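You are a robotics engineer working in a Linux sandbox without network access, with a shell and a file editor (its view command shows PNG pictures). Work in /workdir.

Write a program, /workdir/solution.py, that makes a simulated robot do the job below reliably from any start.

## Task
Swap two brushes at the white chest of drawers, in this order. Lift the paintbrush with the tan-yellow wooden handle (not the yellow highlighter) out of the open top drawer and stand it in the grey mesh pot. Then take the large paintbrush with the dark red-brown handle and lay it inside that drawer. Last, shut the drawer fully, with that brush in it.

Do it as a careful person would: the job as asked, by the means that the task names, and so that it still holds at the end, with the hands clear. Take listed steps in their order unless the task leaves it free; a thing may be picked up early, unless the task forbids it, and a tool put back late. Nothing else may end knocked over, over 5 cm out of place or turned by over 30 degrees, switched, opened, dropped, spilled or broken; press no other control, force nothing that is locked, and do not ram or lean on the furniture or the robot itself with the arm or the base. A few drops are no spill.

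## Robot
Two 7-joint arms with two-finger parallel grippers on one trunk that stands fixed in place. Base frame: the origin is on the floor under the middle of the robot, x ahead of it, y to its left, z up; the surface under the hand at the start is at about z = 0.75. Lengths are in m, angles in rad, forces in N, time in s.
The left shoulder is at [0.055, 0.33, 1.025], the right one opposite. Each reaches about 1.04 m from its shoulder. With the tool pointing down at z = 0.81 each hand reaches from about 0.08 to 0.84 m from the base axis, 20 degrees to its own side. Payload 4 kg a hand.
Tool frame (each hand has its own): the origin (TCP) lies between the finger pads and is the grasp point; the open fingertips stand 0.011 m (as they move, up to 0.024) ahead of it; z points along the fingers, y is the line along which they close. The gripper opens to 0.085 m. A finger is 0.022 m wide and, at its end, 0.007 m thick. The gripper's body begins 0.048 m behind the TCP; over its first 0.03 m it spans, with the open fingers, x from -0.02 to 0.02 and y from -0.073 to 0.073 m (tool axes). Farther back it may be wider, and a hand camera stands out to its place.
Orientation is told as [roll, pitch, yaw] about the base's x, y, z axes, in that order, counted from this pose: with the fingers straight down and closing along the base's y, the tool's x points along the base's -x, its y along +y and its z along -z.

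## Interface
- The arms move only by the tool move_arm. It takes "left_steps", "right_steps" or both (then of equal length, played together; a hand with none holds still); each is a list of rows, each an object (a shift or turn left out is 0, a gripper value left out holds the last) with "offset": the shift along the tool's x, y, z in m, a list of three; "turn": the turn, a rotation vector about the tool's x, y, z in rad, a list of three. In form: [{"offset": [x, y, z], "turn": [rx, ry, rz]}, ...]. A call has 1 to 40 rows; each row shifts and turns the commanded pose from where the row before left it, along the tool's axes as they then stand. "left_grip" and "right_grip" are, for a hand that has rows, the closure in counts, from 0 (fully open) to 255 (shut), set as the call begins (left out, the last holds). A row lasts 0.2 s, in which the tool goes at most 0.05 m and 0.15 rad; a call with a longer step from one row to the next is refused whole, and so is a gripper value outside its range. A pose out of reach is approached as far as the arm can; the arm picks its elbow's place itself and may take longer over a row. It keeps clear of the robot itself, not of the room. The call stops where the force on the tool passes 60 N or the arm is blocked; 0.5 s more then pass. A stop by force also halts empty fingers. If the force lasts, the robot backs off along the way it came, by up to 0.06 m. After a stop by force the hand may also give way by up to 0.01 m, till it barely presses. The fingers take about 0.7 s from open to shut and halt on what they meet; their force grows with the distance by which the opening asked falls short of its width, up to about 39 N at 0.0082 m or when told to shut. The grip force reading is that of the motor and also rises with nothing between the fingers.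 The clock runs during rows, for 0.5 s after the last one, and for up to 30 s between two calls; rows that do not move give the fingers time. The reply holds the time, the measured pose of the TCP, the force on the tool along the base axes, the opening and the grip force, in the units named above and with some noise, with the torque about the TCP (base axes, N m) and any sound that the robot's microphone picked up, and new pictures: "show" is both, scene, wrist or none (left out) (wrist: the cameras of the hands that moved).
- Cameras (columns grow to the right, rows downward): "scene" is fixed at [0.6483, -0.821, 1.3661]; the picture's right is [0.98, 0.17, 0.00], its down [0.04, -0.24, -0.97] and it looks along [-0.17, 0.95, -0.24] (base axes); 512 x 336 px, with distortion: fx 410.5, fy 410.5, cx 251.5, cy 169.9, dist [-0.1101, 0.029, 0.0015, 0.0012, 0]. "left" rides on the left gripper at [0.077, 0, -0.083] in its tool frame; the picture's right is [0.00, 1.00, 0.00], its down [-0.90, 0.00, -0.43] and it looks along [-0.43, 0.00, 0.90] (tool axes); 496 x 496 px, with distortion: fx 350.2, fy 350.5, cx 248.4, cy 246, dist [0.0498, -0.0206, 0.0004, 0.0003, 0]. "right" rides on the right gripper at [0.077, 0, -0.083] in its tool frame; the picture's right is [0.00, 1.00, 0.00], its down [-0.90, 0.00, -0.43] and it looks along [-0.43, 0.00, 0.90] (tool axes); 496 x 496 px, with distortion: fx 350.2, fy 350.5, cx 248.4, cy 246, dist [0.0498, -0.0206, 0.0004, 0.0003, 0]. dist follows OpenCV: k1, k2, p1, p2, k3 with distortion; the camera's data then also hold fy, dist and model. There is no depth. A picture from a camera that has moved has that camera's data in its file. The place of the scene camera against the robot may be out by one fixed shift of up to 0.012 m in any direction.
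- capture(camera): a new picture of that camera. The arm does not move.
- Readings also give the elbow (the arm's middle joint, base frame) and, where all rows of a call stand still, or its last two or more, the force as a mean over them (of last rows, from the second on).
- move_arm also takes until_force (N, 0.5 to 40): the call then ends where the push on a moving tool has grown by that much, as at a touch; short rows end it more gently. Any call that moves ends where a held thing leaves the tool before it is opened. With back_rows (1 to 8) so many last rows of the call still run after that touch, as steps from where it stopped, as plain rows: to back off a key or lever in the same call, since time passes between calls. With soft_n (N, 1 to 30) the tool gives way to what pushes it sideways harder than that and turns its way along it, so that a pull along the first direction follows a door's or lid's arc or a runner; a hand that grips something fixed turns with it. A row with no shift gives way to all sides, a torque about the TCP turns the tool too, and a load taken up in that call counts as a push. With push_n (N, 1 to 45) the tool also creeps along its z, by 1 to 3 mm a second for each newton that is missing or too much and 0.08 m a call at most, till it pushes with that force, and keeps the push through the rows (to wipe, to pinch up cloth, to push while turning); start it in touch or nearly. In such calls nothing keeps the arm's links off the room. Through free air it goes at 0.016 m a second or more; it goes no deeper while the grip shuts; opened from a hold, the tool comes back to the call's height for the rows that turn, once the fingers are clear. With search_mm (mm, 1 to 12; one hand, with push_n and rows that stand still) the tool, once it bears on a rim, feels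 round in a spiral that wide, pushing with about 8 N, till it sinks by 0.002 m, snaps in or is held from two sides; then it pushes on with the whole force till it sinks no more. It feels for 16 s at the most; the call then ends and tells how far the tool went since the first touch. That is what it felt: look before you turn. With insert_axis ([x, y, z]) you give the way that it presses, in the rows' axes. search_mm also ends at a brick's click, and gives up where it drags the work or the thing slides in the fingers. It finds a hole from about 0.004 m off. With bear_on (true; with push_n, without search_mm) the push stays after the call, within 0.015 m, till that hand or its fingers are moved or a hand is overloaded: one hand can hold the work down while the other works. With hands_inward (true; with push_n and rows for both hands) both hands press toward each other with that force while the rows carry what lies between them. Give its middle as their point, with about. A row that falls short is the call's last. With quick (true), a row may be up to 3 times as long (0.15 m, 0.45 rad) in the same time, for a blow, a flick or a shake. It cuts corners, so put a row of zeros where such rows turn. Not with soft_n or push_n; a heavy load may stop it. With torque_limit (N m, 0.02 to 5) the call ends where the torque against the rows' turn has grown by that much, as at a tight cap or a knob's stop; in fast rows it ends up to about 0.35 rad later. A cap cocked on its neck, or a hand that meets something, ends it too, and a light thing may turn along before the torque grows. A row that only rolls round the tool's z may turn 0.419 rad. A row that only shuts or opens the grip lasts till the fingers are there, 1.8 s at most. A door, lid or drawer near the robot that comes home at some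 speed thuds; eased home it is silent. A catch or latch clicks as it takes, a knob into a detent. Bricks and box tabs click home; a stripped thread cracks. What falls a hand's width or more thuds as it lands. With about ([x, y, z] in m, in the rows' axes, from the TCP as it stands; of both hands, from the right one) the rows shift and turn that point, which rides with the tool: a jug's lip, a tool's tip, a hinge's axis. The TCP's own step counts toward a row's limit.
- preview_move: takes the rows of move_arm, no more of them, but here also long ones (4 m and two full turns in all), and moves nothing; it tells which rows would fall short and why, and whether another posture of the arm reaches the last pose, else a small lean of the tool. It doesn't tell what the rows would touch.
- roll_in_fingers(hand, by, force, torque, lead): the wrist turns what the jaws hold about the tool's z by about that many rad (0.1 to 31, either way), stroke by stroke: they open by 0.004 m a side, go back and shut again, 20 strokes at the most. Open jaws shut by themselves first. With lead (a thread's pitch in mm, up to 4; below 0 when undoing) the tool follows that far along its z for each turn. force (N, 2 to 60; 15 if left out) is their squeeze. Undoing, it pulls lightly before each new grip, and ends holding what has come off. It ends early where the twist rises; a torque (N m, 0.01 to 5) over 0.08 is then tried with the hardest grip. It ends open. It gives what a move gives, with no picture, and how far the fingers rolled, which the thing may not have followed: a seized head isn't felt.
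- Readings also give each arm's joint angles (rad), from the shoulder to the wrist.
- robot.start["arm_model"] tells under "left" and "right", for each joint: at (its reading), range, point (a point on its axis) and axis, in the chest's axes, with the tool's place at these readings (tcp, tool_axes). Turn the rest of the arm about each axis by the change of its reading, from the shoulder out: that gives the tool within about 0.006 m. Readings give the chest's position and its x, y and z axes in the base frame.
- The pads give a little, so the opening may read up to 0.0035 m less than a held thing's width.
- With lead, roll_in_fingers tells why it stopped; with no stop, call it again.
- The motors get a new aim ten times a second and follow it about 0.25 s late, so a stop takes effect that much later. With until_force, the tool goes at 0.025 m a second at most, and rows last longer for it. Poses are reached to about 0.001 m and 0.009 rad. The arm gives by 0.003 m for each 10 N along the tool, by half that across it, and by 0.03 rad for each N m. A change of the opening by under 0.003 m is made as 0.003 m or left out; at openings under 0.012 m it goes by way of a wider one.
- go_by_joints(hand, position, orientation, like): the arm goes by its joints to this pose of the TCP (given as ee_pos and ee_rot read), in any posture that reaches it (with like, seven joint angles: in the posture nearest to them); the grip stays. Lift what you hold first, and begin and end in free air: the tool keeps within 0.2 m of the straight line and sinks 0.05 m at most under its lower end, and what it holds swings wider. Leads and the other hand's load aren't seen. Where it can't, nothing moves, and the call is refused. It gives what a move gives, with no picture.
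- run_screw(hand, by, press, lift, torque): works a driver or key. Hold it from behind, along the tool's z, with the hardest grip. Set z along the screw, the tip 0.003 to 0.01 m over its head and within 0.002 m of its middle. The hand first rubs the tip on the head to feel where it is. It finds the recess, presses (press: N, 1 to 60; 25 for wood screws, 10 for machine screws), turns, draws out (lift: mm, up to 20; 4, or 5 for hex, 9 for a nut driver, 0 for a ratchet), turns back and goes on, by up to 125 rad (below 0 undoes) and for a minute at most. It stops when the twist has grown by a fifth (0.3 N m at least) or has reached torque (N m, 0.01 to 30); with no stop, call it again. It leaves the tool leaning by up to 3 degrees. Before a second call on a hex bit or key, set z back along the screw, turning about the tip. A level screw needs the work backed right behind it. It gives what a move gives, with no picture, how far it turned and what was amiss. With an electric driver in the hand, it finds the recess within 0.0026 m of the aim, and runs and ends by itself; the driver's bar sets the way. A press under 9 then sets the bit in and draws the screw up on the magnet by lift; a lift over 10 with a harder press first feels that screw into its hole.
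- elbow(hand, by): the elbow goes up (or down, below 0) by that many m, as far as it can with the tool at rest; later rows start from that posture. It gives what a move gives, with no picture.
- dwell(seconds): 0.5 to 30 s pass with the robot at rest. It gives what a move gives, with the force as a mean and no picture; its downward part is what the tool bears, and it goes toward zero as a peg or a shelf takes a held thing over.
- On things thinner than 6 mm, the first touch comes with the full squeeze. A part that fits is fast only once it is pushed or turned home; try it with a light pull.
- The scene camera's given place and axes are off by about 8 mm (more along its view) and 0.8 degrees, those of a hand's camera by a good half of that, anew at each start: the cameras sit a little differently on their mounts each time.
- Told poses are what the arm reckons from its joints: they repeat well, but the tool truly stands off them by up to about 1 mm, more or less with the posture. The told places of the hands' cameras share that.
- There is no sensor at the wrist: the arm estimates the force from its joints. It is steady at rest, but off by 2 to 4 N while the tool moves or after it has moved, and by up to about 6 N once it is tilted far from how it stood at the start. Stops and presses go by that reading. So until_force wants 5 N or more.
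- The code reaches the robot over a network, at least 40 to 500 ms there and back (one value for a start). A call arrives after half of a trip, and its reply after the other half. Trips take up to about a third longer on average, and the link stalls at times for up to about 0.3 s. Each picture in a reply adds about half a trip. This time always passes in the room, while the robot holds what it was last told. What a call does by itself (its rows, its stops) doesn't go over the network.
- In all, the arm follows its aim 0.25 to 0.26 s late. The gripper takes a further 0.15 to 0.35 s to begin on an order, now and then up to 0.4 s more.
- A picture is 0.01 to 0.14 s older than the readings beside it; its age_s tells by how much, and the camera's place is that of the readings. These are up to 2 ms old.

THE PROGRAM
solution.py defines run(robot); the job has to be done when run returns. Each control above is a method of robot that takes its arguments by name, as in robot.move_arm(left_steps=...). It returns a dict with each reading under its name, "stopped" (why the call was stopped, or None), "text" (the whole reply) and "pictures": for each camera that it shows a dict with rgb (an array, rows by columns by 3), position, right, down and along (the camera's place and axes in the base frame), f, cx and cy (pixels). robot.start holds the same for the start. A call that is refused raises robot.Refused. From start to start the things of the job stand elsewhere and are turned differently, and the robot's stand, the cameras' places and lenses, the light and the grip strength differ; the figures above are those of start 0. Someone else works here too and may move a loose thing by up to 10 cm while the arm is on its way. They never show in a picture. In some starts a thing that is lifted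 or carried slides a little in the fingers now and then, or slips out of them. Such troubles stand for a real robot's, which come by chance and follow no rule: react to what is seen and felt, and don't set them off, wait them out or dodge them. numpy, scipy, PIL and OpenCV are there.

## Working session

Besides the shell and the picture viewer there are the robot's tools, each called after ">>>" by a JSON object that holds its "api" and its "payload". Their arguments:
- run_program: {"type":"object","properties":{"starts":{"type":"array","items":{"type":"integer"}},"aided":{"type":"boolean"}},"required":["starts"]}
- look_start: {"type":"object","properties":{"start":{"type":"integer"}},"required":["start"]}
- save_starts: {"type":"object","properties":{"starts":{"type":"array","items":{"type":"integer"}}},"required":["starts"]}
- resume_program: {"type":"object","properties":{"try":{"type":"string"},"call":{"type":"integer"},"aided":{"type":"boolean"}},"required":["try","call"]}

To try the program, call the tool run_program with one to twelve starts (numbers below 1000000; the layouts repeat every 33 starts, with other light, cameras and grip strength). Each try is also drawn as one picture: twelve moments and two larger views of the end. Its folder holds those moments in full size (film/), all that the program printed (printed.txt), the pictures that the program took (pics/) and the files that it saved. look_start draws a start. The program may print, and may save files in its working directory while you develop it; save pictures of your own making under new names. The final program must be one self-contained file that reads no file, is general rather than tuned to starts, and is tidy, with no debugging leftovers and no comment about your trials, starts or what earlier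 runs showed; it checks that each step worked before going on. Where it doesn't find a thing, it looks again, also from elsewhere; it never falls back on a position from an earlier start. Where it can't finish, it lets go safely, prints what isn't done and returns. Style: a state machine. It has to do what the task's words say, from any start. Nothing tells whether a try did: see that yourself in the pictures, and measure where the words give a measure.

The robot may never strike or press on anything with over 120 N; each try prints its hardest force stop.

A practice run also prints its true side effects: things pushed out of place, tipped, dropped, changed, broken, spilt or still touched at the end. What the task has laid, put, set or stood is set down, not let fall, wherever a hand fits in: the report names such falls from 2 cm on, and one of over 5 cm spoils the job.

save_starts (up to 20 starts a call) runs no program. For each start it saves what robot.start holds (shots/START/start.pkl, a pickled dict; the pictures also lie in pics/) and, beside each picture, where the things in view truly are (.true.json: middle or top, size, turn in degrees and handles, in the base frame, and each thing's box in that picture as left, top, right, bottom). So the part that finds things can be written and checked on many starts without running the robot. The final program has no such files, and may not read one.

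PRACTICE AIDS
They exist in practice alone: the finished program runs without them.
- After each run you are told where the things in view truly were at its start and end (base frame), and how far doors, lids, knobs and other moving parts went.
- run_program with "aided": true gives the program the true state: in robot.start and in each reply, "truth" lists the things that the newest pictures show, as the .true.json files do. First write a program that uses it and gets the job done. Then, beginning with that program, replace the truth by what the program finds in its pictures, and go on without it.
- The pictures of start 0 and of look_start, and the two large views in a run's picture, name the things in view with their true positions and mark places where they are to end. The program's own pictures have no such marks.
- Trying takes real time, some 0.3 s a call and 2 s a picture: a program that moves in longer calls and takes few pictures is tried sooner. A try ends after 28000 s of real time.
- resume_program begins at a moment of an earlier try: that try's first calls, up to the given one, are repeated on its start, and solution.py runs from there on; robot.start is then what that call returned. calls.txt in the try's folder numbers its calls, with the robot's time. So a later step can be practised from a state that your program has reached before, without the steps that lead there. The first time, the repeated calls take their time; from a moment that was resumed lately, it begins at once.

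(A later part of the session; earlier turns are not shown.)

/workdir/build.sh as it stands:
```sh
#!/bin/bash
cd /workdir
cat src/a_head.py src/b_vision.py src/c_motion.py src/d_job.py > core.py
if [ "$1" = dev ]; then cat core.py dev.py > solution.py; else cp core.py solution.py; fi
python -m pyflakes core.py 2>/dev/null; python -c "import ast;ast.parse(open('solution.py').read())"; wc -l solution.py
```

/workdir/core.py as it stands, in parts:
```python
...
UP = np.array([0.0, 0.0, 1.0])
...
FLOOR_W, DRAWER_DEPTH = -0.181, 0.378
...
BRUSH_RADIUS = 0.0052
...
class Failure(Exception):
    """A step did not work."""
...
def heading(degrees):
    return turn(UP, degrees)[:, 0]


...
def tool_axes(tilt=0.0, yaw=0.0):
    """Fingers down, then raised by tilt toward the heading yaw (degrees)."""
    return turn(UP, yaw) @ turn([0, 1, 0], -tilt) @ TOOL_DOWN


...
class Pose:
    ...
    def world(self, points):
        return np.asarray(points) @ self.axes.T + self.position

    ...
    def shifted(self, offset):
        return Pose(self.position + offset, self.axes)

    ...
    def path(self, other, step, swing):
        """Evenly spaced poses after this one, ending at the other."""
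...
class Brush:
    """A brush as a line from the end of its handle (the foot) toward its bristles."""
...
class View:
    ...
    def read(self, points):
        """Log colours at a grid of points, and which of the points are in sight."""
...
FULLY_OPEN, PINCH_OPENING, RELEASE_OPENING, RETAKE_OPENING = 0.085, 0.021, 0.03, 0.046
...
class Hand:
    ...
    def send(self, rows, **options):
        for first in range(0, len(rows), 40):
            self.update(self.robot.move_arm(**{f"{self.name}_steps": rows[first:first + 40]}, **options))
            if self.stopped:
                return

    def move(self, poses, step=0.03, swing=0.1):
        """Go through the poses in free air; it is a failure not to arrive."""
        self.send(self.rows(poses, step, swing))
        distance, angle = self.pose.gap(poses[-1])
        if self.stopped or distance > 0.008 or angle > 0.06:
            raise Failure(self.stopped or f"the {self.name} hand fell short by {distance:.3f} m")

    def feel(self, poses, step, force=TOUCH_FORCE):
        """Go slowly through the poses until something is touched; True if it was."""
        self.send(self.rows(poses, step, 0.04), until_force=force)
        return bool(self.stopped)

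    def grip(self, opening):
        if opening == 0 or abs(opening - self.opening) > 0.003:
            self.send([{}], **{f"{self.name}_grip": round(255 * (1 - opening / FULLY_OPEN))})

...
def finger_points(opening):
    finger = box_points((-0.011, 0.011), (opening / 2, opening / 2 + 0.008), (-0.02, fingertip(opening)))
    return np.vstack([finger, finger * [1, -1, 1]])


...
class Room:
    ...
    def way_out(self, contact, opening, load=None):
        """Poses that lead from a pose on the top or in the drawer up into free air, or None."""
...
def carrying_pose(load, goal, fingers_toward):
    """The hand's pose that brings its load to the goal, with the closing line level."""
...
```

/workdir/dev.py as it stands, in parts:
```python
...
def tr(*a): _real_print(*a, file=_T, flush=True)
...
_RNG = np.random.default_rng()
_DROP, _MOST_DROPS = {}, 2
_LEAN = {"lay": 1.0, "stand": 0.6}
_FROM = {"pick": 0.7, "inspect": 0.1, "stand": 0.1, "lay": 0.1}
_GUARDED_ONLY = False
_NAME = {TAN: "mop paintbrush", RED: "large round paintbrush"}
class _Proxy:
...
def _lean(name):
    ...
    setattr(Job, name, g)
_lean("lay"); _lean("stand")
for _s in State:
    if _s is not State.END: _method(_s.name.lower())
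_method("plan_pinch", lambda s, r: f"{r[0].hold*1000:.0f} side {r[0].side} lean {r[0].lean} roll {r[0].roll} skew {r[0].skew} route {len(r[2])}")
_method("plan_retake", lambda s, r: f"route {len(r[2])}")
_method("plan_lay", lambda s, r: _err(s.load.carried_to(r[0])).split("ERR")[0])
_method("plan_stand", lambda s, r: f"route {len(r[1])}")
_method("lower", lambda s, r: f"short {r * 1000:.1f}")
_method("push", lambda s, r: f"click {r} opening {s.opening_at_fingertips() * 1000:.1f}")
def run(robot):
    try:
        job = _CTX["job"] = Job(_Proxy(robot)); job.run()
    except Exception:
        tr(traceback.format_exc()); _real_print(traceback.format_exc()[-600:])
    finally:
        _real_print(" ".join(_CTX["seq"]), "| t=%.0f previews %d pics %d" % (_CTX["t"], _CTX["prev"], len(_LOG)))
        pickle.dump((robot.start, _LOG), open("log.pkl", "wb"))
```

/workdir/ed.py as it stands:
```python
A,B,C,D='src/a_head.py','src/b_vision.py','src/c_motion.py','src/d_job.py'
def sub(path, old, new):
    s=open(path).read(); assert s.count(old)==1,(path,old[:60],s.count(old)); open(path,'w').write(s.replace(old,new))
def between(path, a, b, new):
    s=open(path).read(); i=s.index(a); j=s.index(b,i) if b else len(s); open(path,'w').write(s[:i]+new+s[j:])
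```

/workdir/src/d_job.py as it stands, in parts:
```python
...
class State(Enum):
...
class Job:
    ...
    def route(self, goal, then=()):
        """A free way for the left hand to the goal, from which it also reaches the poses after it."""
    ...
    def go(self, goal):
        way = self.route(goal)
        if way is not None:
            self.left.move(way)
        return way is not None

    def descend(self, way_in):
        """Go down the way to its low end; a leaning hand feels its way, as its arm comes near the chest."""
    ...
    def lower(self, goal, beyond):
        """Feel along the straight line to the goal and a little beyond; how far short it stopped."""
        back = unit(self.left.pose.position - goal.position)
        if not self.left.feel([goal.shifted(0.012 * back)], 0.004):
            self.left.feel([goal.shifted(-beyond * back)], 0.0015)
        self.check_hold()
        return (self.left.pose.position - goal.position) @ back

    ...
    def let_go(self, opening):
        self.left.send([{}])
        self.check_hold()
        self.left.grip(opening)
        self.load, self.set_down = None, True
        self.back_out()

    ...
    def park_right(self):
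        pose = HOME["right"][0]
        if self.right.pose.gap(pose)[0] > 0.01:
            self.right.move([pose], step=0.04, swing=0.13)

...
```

```bash
cd /workdir && for s in 52 66 67 68 69 70; do echo "--$s"; grep -a "FORCED LEAN\|left the tool; \|MOVED\|plan_retake\|triangulate None\|^!! Could" runs/016_start$s/trace.txt | grep -av "^!!.*left the tool\|forced\|MOVED mop.*1.03[78]\]" | sed 's/ F \[.*E \[[^]]*\]//; s/(left hand).*//; s/  */ /g; s/paintbrush//' | cut -c1-100; done
```

```text
--52
 65 l 19r -> [523. 282.3 895.9] [-0. 0. -2.] op 0.0000 stopped in row 11 
 MOVED mop  [0.51, 0.284, 0.775] -> [0.488, 0.263, 0.775] 4.0 144
 MOVED spare ultramarine paint pan [0.409, 0.24, 0.774] -> [0.409, 0.236, 0.774] -103.0 0
 91 l 18r -> [523.8 264.1 847.3] [ 0. -0. 3.] op 0.0000 stopped in row 6 
 MOVED mop  [0.488, 0.263, 0.775] -> [0.495, 0.278, 0.775] 1.0 36
 FORCED LEAN top
 MOVED large round  [0.487, 0.09, 1.011] -> [0.603, 0.072, 0.774] 172.0 36
 MOVED large round  [0.486, 0.094, 0.991] -> [0.484, 0.13, 0.774] 59.0 36
--66
 101 l 1r -> [ 781. 251.8 1214.4] [ 0. -68. -6.] op 0.0000 stopped in row 1 
 plan_retake route 8 cpu 0.2
 FORCED LEAN side
 MOVED large round  [0.492, 0.138, 1.011] -> [0.493, 0.063, 0.848] -90.0 54
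 plan_retake route 1 cpu 0.1
 MOVED large round  [0.486, 0.139, 1.019] -> [0.459, 0.145, 0.774] -120.0 1
--67
 MOVED mop  [0.51, 0.184, 0.775] -> [0.534, 0.165, 0.775] -3.0 1
!! Could not pick the brush up: it is not where it was.
 82 l 21r -> [521.7 165.1 875. ] [ 0. -8. -3.] op 0.0000 stopped in row 11 
 MOVED mop  [0.534, 0.165, 0.775] -> [0.495, 0.169, 0.775] -3.0 36
 FORCED LEAN side
 MOVED large round  [0.489, -0.008, 1.01] -> [0.457, -0.045, 0.774] -133.0 72
 MOVED large round  [0.485, -0.01, 1.011] -> [0.487, 0.057, 0.774] -135.0 72
--68
 125 l 7r -> [ 566.1 39.7 1026.4] [ 0. 16. 90.] op 0.0000 stopped in row 5 
 MOVED large round  [0.675, 0.049, 0.955] -> [0.576, 0.07, 0.774] -84.0 108
 164 l 19r -> [572.1 108.3 819.8] [ -0. -16. -84.] op 0.0000 stopped in row 3 
 FORCED LEAN top
 MOVED large round  [0.483, 0.13, 1.0] -> [0.535, 0.023, 0.774] 176.0 72
 MOVED large round  [0.485, 0.036, 1.011] -> [0.484, 0.126, 0.774] -135.0 72
--69
 FORCED LEAN front
 MOVED large round  [0.482, 0.045, 1.01] -> [0.474, 0.106, 0.774] 97.0 144
 MOVED spare viridian paint pan [0.475, 0.16, 0.774] -> [0.481, 0.161, 0.774] -84.0 0
 MOVED large round  [0.485, 0.12, 1.011] -> [0.513, 0.102, 0.774] 90.0 144
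--70
 134 l 7r -> [ 668.6 -0.6 1016.8] [-0. 16. 90.] op 0.0000 stopped in row 1 
 MOVED large round  [0.675, -0.001, 0.955] -> [0.679, -0.003, 0.955] -88.0 36
 FORCED LEAN side
 MOVED large round  [0.483, -0.003, 1.009] -> [0.491, -0.084, 0.845] -65.0 56
 plan_retake route 1 cpu 0.1
 MOVED large round  [0.483, -0.013, 1.018] -> [0.487, 0.0, 0.774] -45.0 108
```

```bash
cd /workdir && python - <<'E'
from ed import *
sub('dev.py','''_LEAN = {"lay": 1.0, "stand": 0.6}''','''_LEAN = {}
_SHOVE = ["front", "under", "side", "front", "under", "lean"]''')
sub('dev.py','''_lean("lay"); _lean("stand")
''','''_lean("lay"); _lean("stand")
_plain_lay = Job.lay
def _shove(self):
    if not _SHOVE: return _plain_lay(self)
    import os
    n = int(open("/tmp/_shove_n").read()) if os.path.exists("/tmp/_shove_n") else int(_RNG.integers(0, 6))
    try: open("/tmp/_shove_n", "w").write(str(n + 1))
    except Exception: pass
    where = _SHOVE[n % len(_SHOVE)]; _SHOVE.clear()
    ch, left = self.chest, self.left; self.park_right()
    if where == "lean":
        end = ch.at(0.008, -0.21, 0.06)
        for goal in [Brush(self.kind, end, -heading(ch.yaw))]:
            if self.go(carrying_pose(self.load, goal, -UP)):
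                left.grip(0.03); left.send([{}] * 3); left.grip(0.0); tr("   FORCED LEAN", where); raise Failure("forced")
    out = {"front": 180, "under": 0, "side": -90}[where] + ch.yaw
    mid = ch.at(-0.135, -0.225, FLOOR_W + BRUSH_RADIUS)
    for sign in (1, -1):
        d = heading(out + sign * 90); contact = carrying_pose(self.load, Brush(self.kind, mid - self.kind.length / 2 * d, d), -UP)
        contact = contact.shifted(max(0, ch.at(0, 0, FLOOR_W)[2] - contact.world(finger_points(0.011))[:, 2].min()) * UP)
        way_in = self.room.way_out(contact, PINCH_OPENING, self.load); route = way_in and self.route(way_in[-1], way_in[::-1] + [contact])
        if route: break
    left.move(route); self.descend(way_in); self.lower(contact, 0.01); self.let_go(PINCH_OPENING); left.grip(0.06)
    travel = {"front": 0.134 - _RNG.uniform(0.006, 0.05), "under": 0.135 + _RNG.uniform(-0.02, 0.05), "side": 0.125 - _RNG.uniform(0.006, 0.05)}[where]
    axes = tool_axes(40, out) if where == "under" else tool_axes(-32, out + 180) if where == "front" else tool_axes(30, out)
    def at(s):
        pts = finger_points(0.06) @ axes.T; low = pts[:, 2].min(); lead = (pts[pts[:, 2] < low + 0.009] @ heading(out)).max()
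        return Pose(mid + (s - BRUSH_RADIUS - lead) * heading(out) + (0.002 - BRUSH_RADIUS - low) * UP, axes)
    begin = at(-0.008 if where != "under" else 0.0)
    way = [begin.shifted(0.03 * UP), begin.shifted(0.26 * UP)]
    tr("   FORCED SHOVE", where, travel, self.go(way[1]))
    if not left.feel([way[0], begin, at(travel)], 0.005, 12): pass
    left.move([begin] + way, step=0.015)
    self.set_down = False
    return State.FIND
Job.lay = _shove
''')
E
./build.sh dev
```

```text
1683 solution.py
```

>>> {"api": "run_program", "payload": {"starts": [34,35,36,37,41,42], "aided": true}}

```text
start 34: the program ran to its end; ended at 257 s after 165 calls; force stops 0; side effects: brush was dropped, not set down; large round paintbrush was let fall 9 cm into its place; picture: runs/017_start34/film.png
truly, at the start (base frame, m): mop paintbrush middle [0.51, 0.184, 0.775], turned -2.0 degrees; brush pot middle [0.765, 0.1, 0.999], turned -90.0 degrees; large round paintbrush middle [0.675, -0.002, 0.955], turned -90.0 degrees; top supply chest drawer inside top [0.539, 0.2, 0.769], turned -90.0 degrees; top supply chest drawer middle [0.478, 0.2, 0.81], slid to 0.3 (shut 0.0, open 0.343)
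truly, at the end (base frame, m): mop paintbrush middle [0.786, 0.093, 1.038], turned -19.0 degrees; brush pot middle [0.765, 0.1, 0.999], turned -90.0 degrees; top supply chest drawer middle [0.778, 0.2, 0.81], slid to -0.0 (shut 0.0, open 0.343); spare rose paint pan middle [0.71, 0.22, 0.955], turned -72.0 degrees; spare sap green paint pan middle [0.71, 0.26, 0.955], turned -82.0 degrees; spare lemon yellow paint pan middle [0.71, 0.3, 0.955], turned -92.0 degrees
truly, parts that move: top supply chest drawer slides from 0 (shut) to 343 (open) mm: 300 at the start, -0 to 300 on the way, -0 at the end
The red-brown brush has slipped out of the fingers.
The job is done.
surv find pick insp stan revi find pick insp lay reco find reta insp lay find revi shut | t=257 previews 40 pics 32

start 35: the program ran to its end; ended at 448 s after 256 calls; force stops 1, the hardest at 71 N; side effects: none; picture: runs/017_start35/film.png
truly, at the start (base frame, m): mop paintbrush middle [0.51, 0.234, 0.775], turned -2.0 degrees; brush pot middle [0.765, 0.15, 0.999], turned -90.0 degrees; large round paintbrush middle [0.675, 0.048, 0.955], turned -90.0 degrees; top supply chest drawer inside top [0.539, 0.25, 0.769], turned -90.0 degrees; top supply chest drawer middle [0.478, 0.25, 0.81], slid to 0.3 (shut 0.0, open 0.343)
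truly, at the end (base frame, m): mop paintbrush middle [0.787, 0.143, 1.037], turned -14.0 degrees; brush pot middle [0.765, 0.15, 0.999], turned -90.0 degrees; top supply chest drawer middle [0.778, 0.25, 0.81], slid to -0.0 (shut 0.0, open 0.343); spare rose paint pan middle [0.71, 0.27, 0.955], turned -72.0 degrees; spare sap green paint pan middle [0.71, 0.31, 0.955], turned -82.0 degrees; spare lemon yellow paint pan middle [0.71, 0.35, 0.955], turned -92.0 degrees; spare cerulean paint pan middle [0.71, 0.39, 0.955], turned -102.0 degrees
truly, parts that move: top supply chest drawer slides from 0 (shut) to 343 (open) mm: 300 at the start, -0 to 300 on the way, -0 at the end; second supply chest drawer slides from 0 (shut) to 343 (open) mm: 0 at the start, 0 to 0 on the way, 0 at the end
The brush cannot be stood in the pot as it is held.
The tan brush has slipped out of the fingers.
The tan brush has slipped out of the fingers.
The job is done.
surv find pick reco find pick insp stan lay reco revi find pick insp reco revi find pick reco revi find pick insp stan revi find pick insp lay find revi shut | t=448 previews 59 pics 53

start 36: the program ran to its end; ended at 218 s after 129 calls; force stops 0; side effects: none; picture: runs/017_start36/film.png
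truly, at the start (base frame, m): mop paintbrush middle [0.51, 0.234, 0.775], turned -2.0 degrees; brush pot middle [0.765, 0.15, 0.999], turned -90.0 degrees; large round paintbrush middle [0.675, 0.048, 0.955], turned -90.0 degrees; top supply chest drawer inside top [0.539, 0.25, 0.769], turned -90.0 degrees; top supply chest drawer middle [0.478, 0.25, 0.81], slid to 0.3 (shut 0.0, open 0.343)
truly, at the end (base frame, m): mop paintbrush middle [0.786, 0.14, 1.037], turned -15.0 degrees; brush pot middle [0.765, 0.15, 0.999], turned -90.0 degrees; top supply chest drawer middle [0.778, 0.25, 0.81], slid to -0.0 (shut 0.0, open 0.343); spare rose paint pan middle [0.71, 0.27, 0.955], turned -72.0 degrees; spare sap green paint pan middle [0.71, 0.31, 0.955], turned -82.0 degrees; spare lemon yellow paint pan middle [0.71, 0.35, 0.955], turned -92.0 degrees
truly, parts that move: top supply chest drawer slides from 0 (shut) to 343 (open) mm: 300 at the start, -0 to 300 on the way, -0 at the end
The job is done.
surv find pick insp stan revi find pick insp lay reco find revi shut | t=218 previews 28 pics 24

start 37: the program ran to its end; ended at 327 s after 221 calls; force stops 1, the hardest at 75 N; side effects: none; picture: runs/017_start37/film.png
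truly, at the start (base frame, m): mop paintbrush middle [0.51, 0.184, 0.775], turned -2.0 degrees; brush pot middle [0.765, 0.1, 0.999], turned -90.0 degrees; large round paintbrush middle [0.675, -0.002, 0.955], turned -90.0 degrees; top supply chest drawer inside top [0.539, 0.2, 0.769], turned -90.0 degrees; top supply chest drawer middle [0.478, 0.2, 0.81], slid to 0.3 (shut 0.0, open 0.343)
truly, at the end (base frame, m): mop paintbrush middle [0.785, 0.088, 1.038], turned -21.0 degrees; brush pot middle [0.766, 0.1, 0.999], turned -90.0 degrees; top supply chest drawer middle [0.778, 0.2, 0.81], slid to -0.0 (shut 0.0, open 0.343); spare rose paint pan middle [0.71, 0.22, 0.955], turned -72.0 degrees; spare sap green paint pan middle [0.71, 0.26, 0.955], turned -82.0 degrees; spare lemon yellow paint pan middle [0.71, 0.3, 0.955], turned -92.0 degrees
truly, parts that move: top supply chest drawer slides from 0 (shut) to 343 (open) mm: 300 at the start, -0 to 300 on the way, -0 at the end
The tan brush has slipped out of the fingers.
The tan brush has slipped out of the fingers.
The red-brown brush has slipped out of the fingers.
The red-brown brush has slipped out of the fingers.
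The job is done.
surv find pick reco find pick reco find pick insp stan revi find pick reco find pick reco find pick insp lay reco find reco find revi shut | t=327 previews 46 pics 44

start 41: the program ran to its end; ended at 453 s after 246 calls; force stops 0; side effects: none; picture: runs/017_start41/film.png
truly, at the start (base frame, m): mop paintbrush middle [0.51, 0.234, 0.775], turned -2.0 degrees; brush pot middle [0.765, 0.15, 0.999], turned -90.0 degrees; large round paintbrush middle [0.675, 0.048, 0.955], turned -90.0 degrees; top supply chest drawer inside top [0.539, 0.25, 0.769], turned -90.0 degrees; top supply chest drawer middle [0.478, 0.25, 0.81], slid to 0.3 (shut 0.0, open 0.343)
truly, at the end (base frame, m): mop paintbrush middle [0.787, 0.143, 1.038], turned -15.0 degrees; brush pot middle [0.766, 0.15, 0.999], turned -90.0 degrees; top supply chest drawer middle [0.778, 0.25, 0.81], slid to -0.0 (shut 0.0, open 0.343); spare rose paint pan middle [0.71, 0.27, 0.955], turned -72.0 degrees; spare sap green paint pan middle [0.71, 0.31, 0.955], turned -82.0 degrees; spare lemon yellow paint pan middle [0.71, 0.35, 0.955], turned -92.0 degrees
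truly, parts that move: top supply chest drawer slides from 0 (shut) to 343 (open) mm: 300 at the start, -0 to 300 on the way, -0 at the end
The red-brown brush has slipped out of the fingers.
The red-brown brush has slipped out of the fingers.
The red-brown brush has slipped out of the fingers.
The job is done.
surv find pick insp stan revi find pick insp lay find pick insp reco find pick insp lay reco find pick reco find pick insp lay find revi shut | t=453 previews 54 pics 46

start 42: the program ran to its end; ended at 250 s after 136 calls; force stops 1, the hardest at 86 N; side effects: none; picture: runs/017_start42/film.png
truly, at the start (base frame, m): mop paintbrush middle [0.51, 0.284, 0.775], turned -2.0 degrees; brush pot middle [0.765, 0.2, 0.999], turned -90.0 degrees; large round paintbrush middle [0.675, 0.099, 0.955], turned -90.0 degrees; top supply chest drawer inside top [0.539, 0.3, 0.769], turned -90.0 degrees; top supply chest drawer middle [0.478, 0.3, 0.81], slid to 0.3 (shut 0.0, open 0.343); ruler middle [0.535, -0.415, 0.751], turned -87.0 degrees
truly, at the end (base frame, m): mop paintbrush middle [0.788, 0.199, 1.038], turned -15.0 degrees; brush pot middle [0.765, 0.2, 0.999], turned -90.0 degrees; top supply chest drawer middle [0.778, 0.3, 0.81], slid to -0.0 (shut 0.0, open 0.343); spare rose paint pan middle [0.71, 0.32, 0.955], turned -72.0 degrees; spare sap green paint pan middle [0.71, 0.36, 0.955], turned -82.0 degrees
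truly, parts that move: top supply chest drawer slides from 0 (shut) to 343 (open) mm: 300 at the start, -0 to 300 on the way, -0 at the end
The job is done.
surv find pick insp stan revi find pick insp lay reco find revi shut | t=250 previews 32 pics 25
```

```bash
cd /workdir && for s in 34 35 36 37 41 42; do echo "--$s"; grep -a "FORCED\|left the tool; \|MOVED\|plan_retake\|plan_pinch\|triangulate None\|^!! Could\|passed its" runs/017_start$s/trace.txt | grep -av "^!!.*left the tool\|forced\|MOVED mop.*1.03[78]\]\|^!!.*passed its" | sed 's/ F \[.*E \[[^]]*\]//; s/(left hand): the//; s/held thing.*//; s/  */ /g; s/paintbrush//; s/ route.*//' | cut -c1-100; done
```

```text
--34
 plan_pinch 135 side 1 lean 0 roll 0 skew 0
 plan_pinch 125 side -1 lean -16 roll 5 skew 0
 FORCED LEAN lean
 MOVED large round  [0.488, -0.008, 1.01] -> [0.583, -0.019, 0.873] 178.0 72
 plan_retake
 MOVED large round  [0.49, -0.015, 1.033] -> [0.488, -0.027, 0.774] -135.0 72
--35
 plan_pinch 135 side 1 lean 0 roll 0 skew 0
 MOVED mop  [0.51, 0.234, 0.775] -> [0.572, 0.236, 0.775] -2.0 1
!! Could not pick the brush up: it is not where it was.
 plan_pinch 121 side 1 lean 16 roll 0 skew 0
 FORCED SHOVE under 0.11546541456821295 True
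 144 l 28r -> [472. 16.2 906.2] [ -8. -34. 5.] op 0.0605 stopped in row 4 force on the tool passed i
 MOVED mop  [0.482, 0.236, 1.015] -> [0.492, 0.02, 0.775] 90.0 1
 MOVED spare masking tape [0.649, 0.15, 0.782] -> [0.657, 0.15, 0.782] -90.0 0
 MOVED spare viridian paint pan [0.475, 0.16, 0.774] -> [0.483, 0.16, 0.774] -75.0 0
 MOVED spare violet paint pan [0.475, 0.19, 0.774] -> [0.483, 0.19, 0.774] -98.0 0
 MOVED old round  [0.51, 0.26, 0.773] -> [0.518, 0.26, 0.773] 1.0 1
 MOVED spare burnt sienna paint pan [0.442, 0.16, 0.774] -> [0.45, 0.16, 0.774] -81.0 0
 MOVED spare yellow ochre paint pan [0.442, 0.19, 0.774] -> [0.45, 0.19, 0.774] -104.0 0
 MOVED spare scarlet paint pan [0.409, 0.16, 0.774] -> [0.417, 0.16, 0.774] -87.0 0
 MOVED spare ultramarine paint pan [0.409, 0.19, 0.774] -> [0.417, 0.19, 0.774] -110.0 0
 MOVED pen [0.483, 0.306, 0.774] -> [0.491, 0.306, 0.774] 4.0 0
 MOVED highlighter [0.471, 0.338, 0.778] -> [0.479, 0.338, 0.778] 1.0 0
 plan_pinch 135 side 1 lean 0 roll 0 skew 0
 MOVED marker pen [0.459, 0.37, 0.778] -> [0.467, 0.37, 0.778] -2.0 0
 189 l 8r -> [ 459.9 82.2 1029.4] [ 0. 0. 135.] op 0.0000 stopped in row 8 
 MOVED mop  [0.492, 0.02, 0.775] -> [0.596, -0.041, 0.775] -21.0 144
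 plan_pinch 128 side 1 lean 32 roll 5 skew 0
 237 l 17r -> [ 583.6 -31.7 1020.4] [ -6. -32. -19.] op 0.0000 stopped in row 17 
 MOVED mop  [0.596, -0.041, 0.775] -> [0.451, 0.087, 0.775] -80.0 36
 plan_pinch 135 side -1 lean 0 roll 0 skew 0
 plan_pinch 125 side -1 lean -16 roll 0 skew 0
 MOVED large round  [0.484, 0.041, 1.012] -> [0.485, 0.021, 0.774] -45.0 1
--36
 plan_pinch 135 side 1 lean 0 roll 0 skew 0
 plan_pinch 118 side -1 lean -8 roll 0 skew 0
 FORCED SHOVE front 0.11553390290553368 False
!! Could not lay the brush in the drawer: the left hand fell short by 0.078 m.
 MOVED large round  [0.483, 0.046, 1.01] -> [0.48, 0.025, 0.774] -90.0 1
--37
 plan_pinch 135 side 1 lean 0 roll 0 skew 0
 60 l 19r -> [531.8 182.5 838. ] [ 0. -0. -2.] op 0.0000 stopped in row 6 
 MOVED mop  [0.51, 0.184, 0.775] -> [0.515, 0.192, 0.775] -1.0 72
 plan_pinch 142 side 1 lean 0 roll 0 skew 0
 87 l 17r -> [556.4 191.1 843.4] [ 0. 0. -1.] op 0.0000 stopped in row 5 
 plan_pinch 135 side 1 lean 0 roll 0 skew 0
 plan_pinch 111 side -1 lean -16 roll 0 skew 0
 174 l 4r -> [ 675.3 6. 1019.5] [ 0. 16. 90.] op 0.0000 stopped in row 4 
 plan_pinch 104 side -1 lean -16 roll 0 skew 0
 201 l 4r -> [ 678.3 9.5 1015.7] [ 0. 16. 90.] op 0.0000 stopped in row 4 
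 MOVED large round  [0.677, -0.004, 0.955] -> [0.677, 0.001, 0.955] -89.0 1
 plan_pinch 111 side -1 lean -16 roll 0 skew 0
 FORCED SHOVE front 0.09697101049165666 False
 266 l 22r -> [513.8 -34.5 809. ] [ 1. 24. 3.] op 0.0603 stopped in row 5 force on the tool passed i
!! Could not find the brush: the left hand fell short by 0.009 m.
 MOVED large round  [0.486, 0.008, 1.007] -> [0.485, -0.031, 0.774] -90.0 1
--41
 plan_pinch 135 side 1 lean 0 roll 0 skew 0
 plan_pinch 125 side -1 lean -16 roll 0 skew 0
 FORCED SHOVE side 0.1172480180005631 True
 MOVED large round  [0.488, 0.041, 1.011] -> [0.487, 0.003, 0.774] -1.0 144
 plan_pinch 125 side 1 lean 0 roll 0 skew 0
 253 l 2r -> [ 500.4 34.3 1029.7] [ -0. 0. -10.] op 0.0000 stopped in row 2 
 MOVED large round  [0.487, 0.003, 0.774] -> [0.537, 0.032, 0.774] -9.0 179
 plan_pinch 125 side 1 lean 0 roll 0 skew 0
 296 l 12r -> [501.7 -17.6 950.4] [ 0. 0. -15.] op 0.0000 stopped in row 5 
 MOVED large round  [0.482, 0.038, 1.01] -> [0.548, -0.025, 0.774] -13.0 144
 plan_pinch 97 side 1 lean 0 roll 0 skew 0
 332 l 22r -> [ 471.5 -21.6 1018.7] [ 0. -0. -12.] op 0.0000 stopped in row 22 
 332 l 1r -> [ 472.4 -21.9 1019.9] [ 0. -0. -12.] op 0.0000 stopped in row 1 
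 MOVED large round  [0.548, -0.025, 0.774] -> [0.489, -0.021, 0.774] -12.0 179
 plan_pinch 125 side 1 lean 8 roll 0 skew 0
 MOVED large round  [0.482, 0.037, 1.013] -> [0.516, 0.125, 0.774] 60.0 179
--42
 plan_pinch 135 side 1 lean 0 roll 0 skew 0
 plan_pinch 125 side -1 lean -8 roll 0 skew 0
 FORCED SHOVE under 0.15629870151975256 True
 191 l 28r -> [467.4 72. 902. ] [ -2. -31. -0.] op 0.0595 stopped in row 5 force on the tool passed 
 MOVED large round  [0.488, 0.09, 1.011] -> [0.493, 0.077, 0.774] 90.0 1
 MOVED spare violet paint pan [0.475, 0.24, 0.774] -> [0.481, 0.24, 0.774] -98.0 0
 MOVED spare viridian paint pan [0.475, 0.21, 0.774] -> [0.481, 0.21, 0.774] -75.0 0
 MOVED spare yellow ochre paint pan [0.442, 0.24, 0.774] -> [0.448, 0.24, 0.774] -104.0 0
 MOVED spare burnt sienna paint pan [0.442, 0.21, 0.774] -> [0.448, 0.21, 0.774] -81.0 0
 MOVED old round  [0.51, 0.31, 0.773] -> [0.517, 0.31, 0.773] 1.0 1
 MOVED spare ultramarine paint pan [0.409, 0.24, 0.774] -> [0.415, 0.24, 0.774] -110.0 0
 MOVED spare scarlet paint pan [0.409, 0.21, 0.774] -> [0.415, 0.21, 0.774] -87.0 0
 MOVED pen [0.483, 0.356, 0.774] -> [0.489, 0.356, 0.774] 4.0 0
 MOVED spare masking tape [0.649, 0.2, 0.782] -> [0.655, 0.2, 0.782] -90.0 0
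 MOVED highlighter [0.471, 0.388, 0.778] -> [0.477, 0.388, 0.778] 1.0 0
```

```bash
cd /workdir && ls && cat build.sh && wc -l src/*.py && cat src/a_head.py
```

```text
L.py
build.sh
cal.py
col.py
core.py
dbg.py
dev.py
ed.py
exp
feat.py
geo.py
m2.py
mont.py
mounts.pkl
pics
pot.pkl
potv.py
runs
shots
solution.py
src
src_bak1
start0
t1.py
t2.py
t3.py
t4.py
t5.py
t6.py
tab.py
tt.sh
tv.py
tv2.py
v
vis.py
vl.py
#!/bin/bash
cd /workdir
cat src/a_head.py src/b_vision.py src/c_motion.py src/d_job.py > core.py
if [ "$1" = dev ]; then cat core.py dev.py > solution.py; else cp core.py solution.py; fi
python -m pyflakes core.py 2>/dev/null; python -c "import ast;ast.parse(open('solution.py').read())"; wc -l solution.py
  239 src/a_head.py
  389 src/b_vision.py
  287 src/c_motion.py
  613 src/d_job.py
 1528 total
"""Swap two brushes at the white chest of drawers, then shut the drawer.

The left hand does the work. The right hand only lends its camera, to see how a
brush sits in the left fingers and where the pot stands. Every place is measured
in pictures or by touch; the constants below are sizes of the hand and the things.
"""
import itertools
from collections import Counter
from contextlib import suppress
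from dataclasses import dataclass, replace
from enum import Enum
from functools import lru_cache, partial

import cv2
import numpy as np
from scipy.ndimage import map_coordinates
from scipy.optimize import minimize
from scipy.spatial.transform import Rotation

UP = np.array([0.0, 0.0, 1.0])
TOOL_DOWN = np.diag([-1.0, 1.0, -1.0])
PAD_POINT = np.array([0.0, 0.0, 0.018])     # where the fingers pinch a lying brush, in the tool's frame

# The chest, from the middle of its top's front edge: u into it, v to the left, w up.
TOP_DEPTH, TOP_HALF_WIDTH, TOP_THICKNESS = 0.42, 0.40, 0.02
FRONT_SHUT_U, FRONT_THICKNESS, FRONT_HALF_WIDTH = 0.012, 0.019, 0.385
FRONT_TOP_W, FRONT_BOTTOM_W = -0.030, -0.208
SIDE_INNER_V, SIDE_TOP_W = 0.350, -0.050
FLOOR_W, DRAWER_DEPTH = -0.181, 0.378
KNOB_AHEAD, KNOB_V, KNOB_W = 0.022, 0.201, -0.119

POT_RADIUS, POT_HEIGHT, POT_BOTTOM = 0.040, 0.098, 0.004
BRUSH_RADIUS = 0.0052


@dataclass(frozen=True)
class BrushKind:
    """A brush's sizes, its handle's colour, and how far from its foot it is best held.

    Hues are in degrees (0 yellow, 90 red) and bound HUE_LIKENESS; lightest is a log
    brightness against the white of the chest.
    """
    name: str
    length: float
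    handle: float
    ferrule: float
    hues: tuple
    saturation: float
    lightest: float
    hold: float


HUE_LIKENESS = (0.0, 0.6, 1.0, 1.0, 0.0)
TAN = BrushKind("tan brush", 0.197, 0.146, 0.026, (4, 10, 17, 40, 48), 0.35, 0.6, 0.135)
RED = BrushKind("red-brown brush", 0.225, 0.168, 0.031, (50, 58, 66, 125, 140), 0.16, -0.1, 0.125)


class Failure(Exception):
    """A step did not work."""


# ---------------------------------------------------------------- geometry

def unit(vector):
    return vector / np.linalg.norm(vector)


def turn(axis, degrees):
    return cv2.Rodrigues(np.radians(degrees) * np.asarray(axis, float))[0]


def heading(degrees):
    return turn(UP, degrees)[:, 0]


def bearing(vector):
    return np.degrees(np.arctan2(vector[1], vector[0]))


def tool_axes(tilt=0.0, yaw=0.0):
    """Fingers down, then raised by tilt toward the heading yaw (degrees)."""
    return turn(UP, yaw) @ turn([0, 1, 0], -tilt) @ TOOL_DOWN


@dataclass(frozen=True)
class Pose:
    position: np.ndarray
    axes: np.ndarray

    def world(self, points):
        return np.asarray(points) @ self.axes.T + self.position

    def local(self, points):
        return (np.asarray(points) - self.position) @ self.axes

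    def shifted(self, offset):
        return Pose(self.position + offset, self.axes)

    def gap(self, other):
        """Distance and angle to another pose."""
        angle = Rotation.from_matrix(self.axes.T @ other.axes).magnitude()
        return np.linalg.norm(other.position - self.position), angle

    def path(self, other, step, swing):
        """Evenly spaced poses after this one, ending at the other."""
        distance, angle = self.gap(other)
        count = int(max(1, np.ceil(distance / step), np.ceil(angle / swing)))
        rotation = Rotation.from_matrix(self.axes.T @ other.axes).as_rotvec()
        return [Pose(self.position + share * (other.position - self.position),
                     self.axes @ Rotation.from_rotvec(share * rotation).as_matrix())
                for share in np.arange(1, count + 1) / count]


@dataclass(frozen=True)
class Brush:
    """A brush as a line from the end of its handle (the foot) toward its bristles."""
    kind: BrushKind
    foot: np.ndarray
    direction: np.ndarray

    def at(self, distance):
        return self.foot + np.multiply.outer(distance, self.direction)

    @property
    def middle(self):
        return self.at(self.kind.length / 2)

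    @property
    def is_steep(self):
        return abs(self.direction[2]) > 0.4

    def points(self):
        return self.at(np.linspace(0, self.kind.length, 16))

    def seen_from(self, pose):
        return Brush(self.kind, pose.local(self.foot), self.direction @ pose.axes)

    def carried_to(self, pose):
        return Brush(self.kind, pose.world(self.foot), pose.axes @ self.direction)

    def gap(self, other):
        return np.linalg.norm(self.points() - other.points(), axis=1).max()

    def distance_to(self, points):
        nearest = self.at(np.clip((points - self.foot) @ self.direction, 0, self.kind.length))
        return np.linalg.norm(points - nearest, axis=-1)

    def settled(self, height):
        """The brush laid flat at this height of its axis, unless it is clearly propped up."""
        ends = self.at(np.array([0.0, self.kind.length]))
        rise = np.maximum(ends[:, 2] - height, 0.0)
        ends[:, 2] = height + (rise if rise.max() > 0.007 else 0.0)
        return Brush(self.kind, ends[0], unit(ends[1] - ends[0]))


@dataclass(frozen=True)
class Chest:
    frame: Pose
    opening: float

    @property
    def yaw(self):
        return bearing(self.frame.axes[:, 0])

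    @property
    def outer_u(self):
        return FRONT_SHUT_U - self.opening

    @property
    def inner_u(self):
        return self.outer_u + FRONT_THICKNESS

    def at(self, u, v, w):
        return self.frame.world([u, v, w])

    def surface_under(self, point):
        """Height of the top or the drawer's floor, whichever lies under the point."""
        on_top = self.frame.local(point)[2] > -TOP_THICKNESS
        return self.frame.position[2] + (0.0 if on_top else FLOOR_W)

    def bears(self, points):
        """Whether the lowest of the points lies about on the top or on the drawer's floor."""
        lowest = points[points[:, 2].argmin()]
        return -0.02 < lowest[2] - self.surface_under(lowest) < 0.05

    def holds(self, points):
        """Whether all the points lie inside the drawer, under its rim."""
        u, v, w = self.frame.local(points).T
        return (u.min() > self.inner_u - 0.01 and np.abs(v).max() < SIDE_INNER_V + 0.02
                and w.max() < SIDE_TOP_W - 0.02)

    def sheet(self, u_range, v_range, w, pitch):
        """A level grid of points."""
        return grid(self.frame.shifted(w * UP), u_range, v_range, pitch)

    def drawer_sheet(self, rise=0.0, pitch=0.0015):
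        return self.sheet((self.inner_u, self.inner_u + DRAWER_DEPTH),
                          (-SIDE_INNER_V, SIDE_INNER_V), FLOOR_W + rise, pitch)

    def top_sheet(self, rise=0.0, pitch=0.0015):
        return self.sheet((-0.03, TOP_DEPTH), (-TOP_HALF_WIDTH, TOP_HALF_WIDTH), rise, pitch)

    def slanting_sheets(self):
        """Grids in the planes where a brush may lean from the drawer's floor against an edge."""
        half_depth = -self.inner_u / 2
        edges = [(0.0, 0.0, 0.0, 180, SIDE_INNER_V), (self.inner_u, 0.0, FRONT_TOP_W, 0, SIDE_INNER_V),
                 (-half_depth, SIDE_INNER_V, SIDE_TOP_W, -90, half_depth),
                 (-half_depth, -SIDE_INNER_V, SIDE_TOP_W, 90, half_depth)]
        for (u, v, w, inward, half_length), slope in itertools.product(edges, (62, 70, 54, 78, 46, 38)):
            axes = turn(UP, self.yaw + inward) @ turn([0, 1, 0], slope)
            plane = Pose(self.at(u, v, w) + BRUSH_RADIUS * axes[:, 2], axes)
            down = (w - FLOOR_W) / np.sin(np.radians(slope))
            yield grid(plane, (down - 0.24, down + 0.01), (-half_length, half_length), 0.0015)

    def hides(self, eye, points):
        """Which of the points the top, the drawer's front or its sides hide from the eye."""
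        eye, points = self.frame.local(eye), self.frame.local(points)

        def crossing(w):
            share = min(w - eye[2], 0.0) / np.minimum(points[..., 2] - eye[2], -1e-6)
            return eye + share[..., None] * (points - eye)

        hidden = (crossing(-TOP_THICKNESS)[..., 0] > -0.003) | (crossing(0.0)[..., 0] > -0.003)
        hidden |= crossing(FRONT_TOP_W)[..., 0] < self.inner_u + 0.003
        hidden |= np.abs(crossing(SIDE_TOP_W)[..., 1]) > SIDE_INNER_V
        return hidden & (points[..., 2] < SIDE_TOP_W)


def grid(plane, first_range, second_range, pitch):
    """Points in the plane of a pose's first two axes; rows run along the first."""
    first, second = np.meshgrid(np.arange(*first_range, pitch), np.arange(*second_range, pitch),
                                indexing="ij")
    return plane.world(np.stack([first, second, np.zeros_like(first)], -1))


def fingertip(opening):
    """How far the fingertips stand ahead of the TCP."""
    return 0.0248 - 0.0138 * (opening / 0.085) ** 2
```

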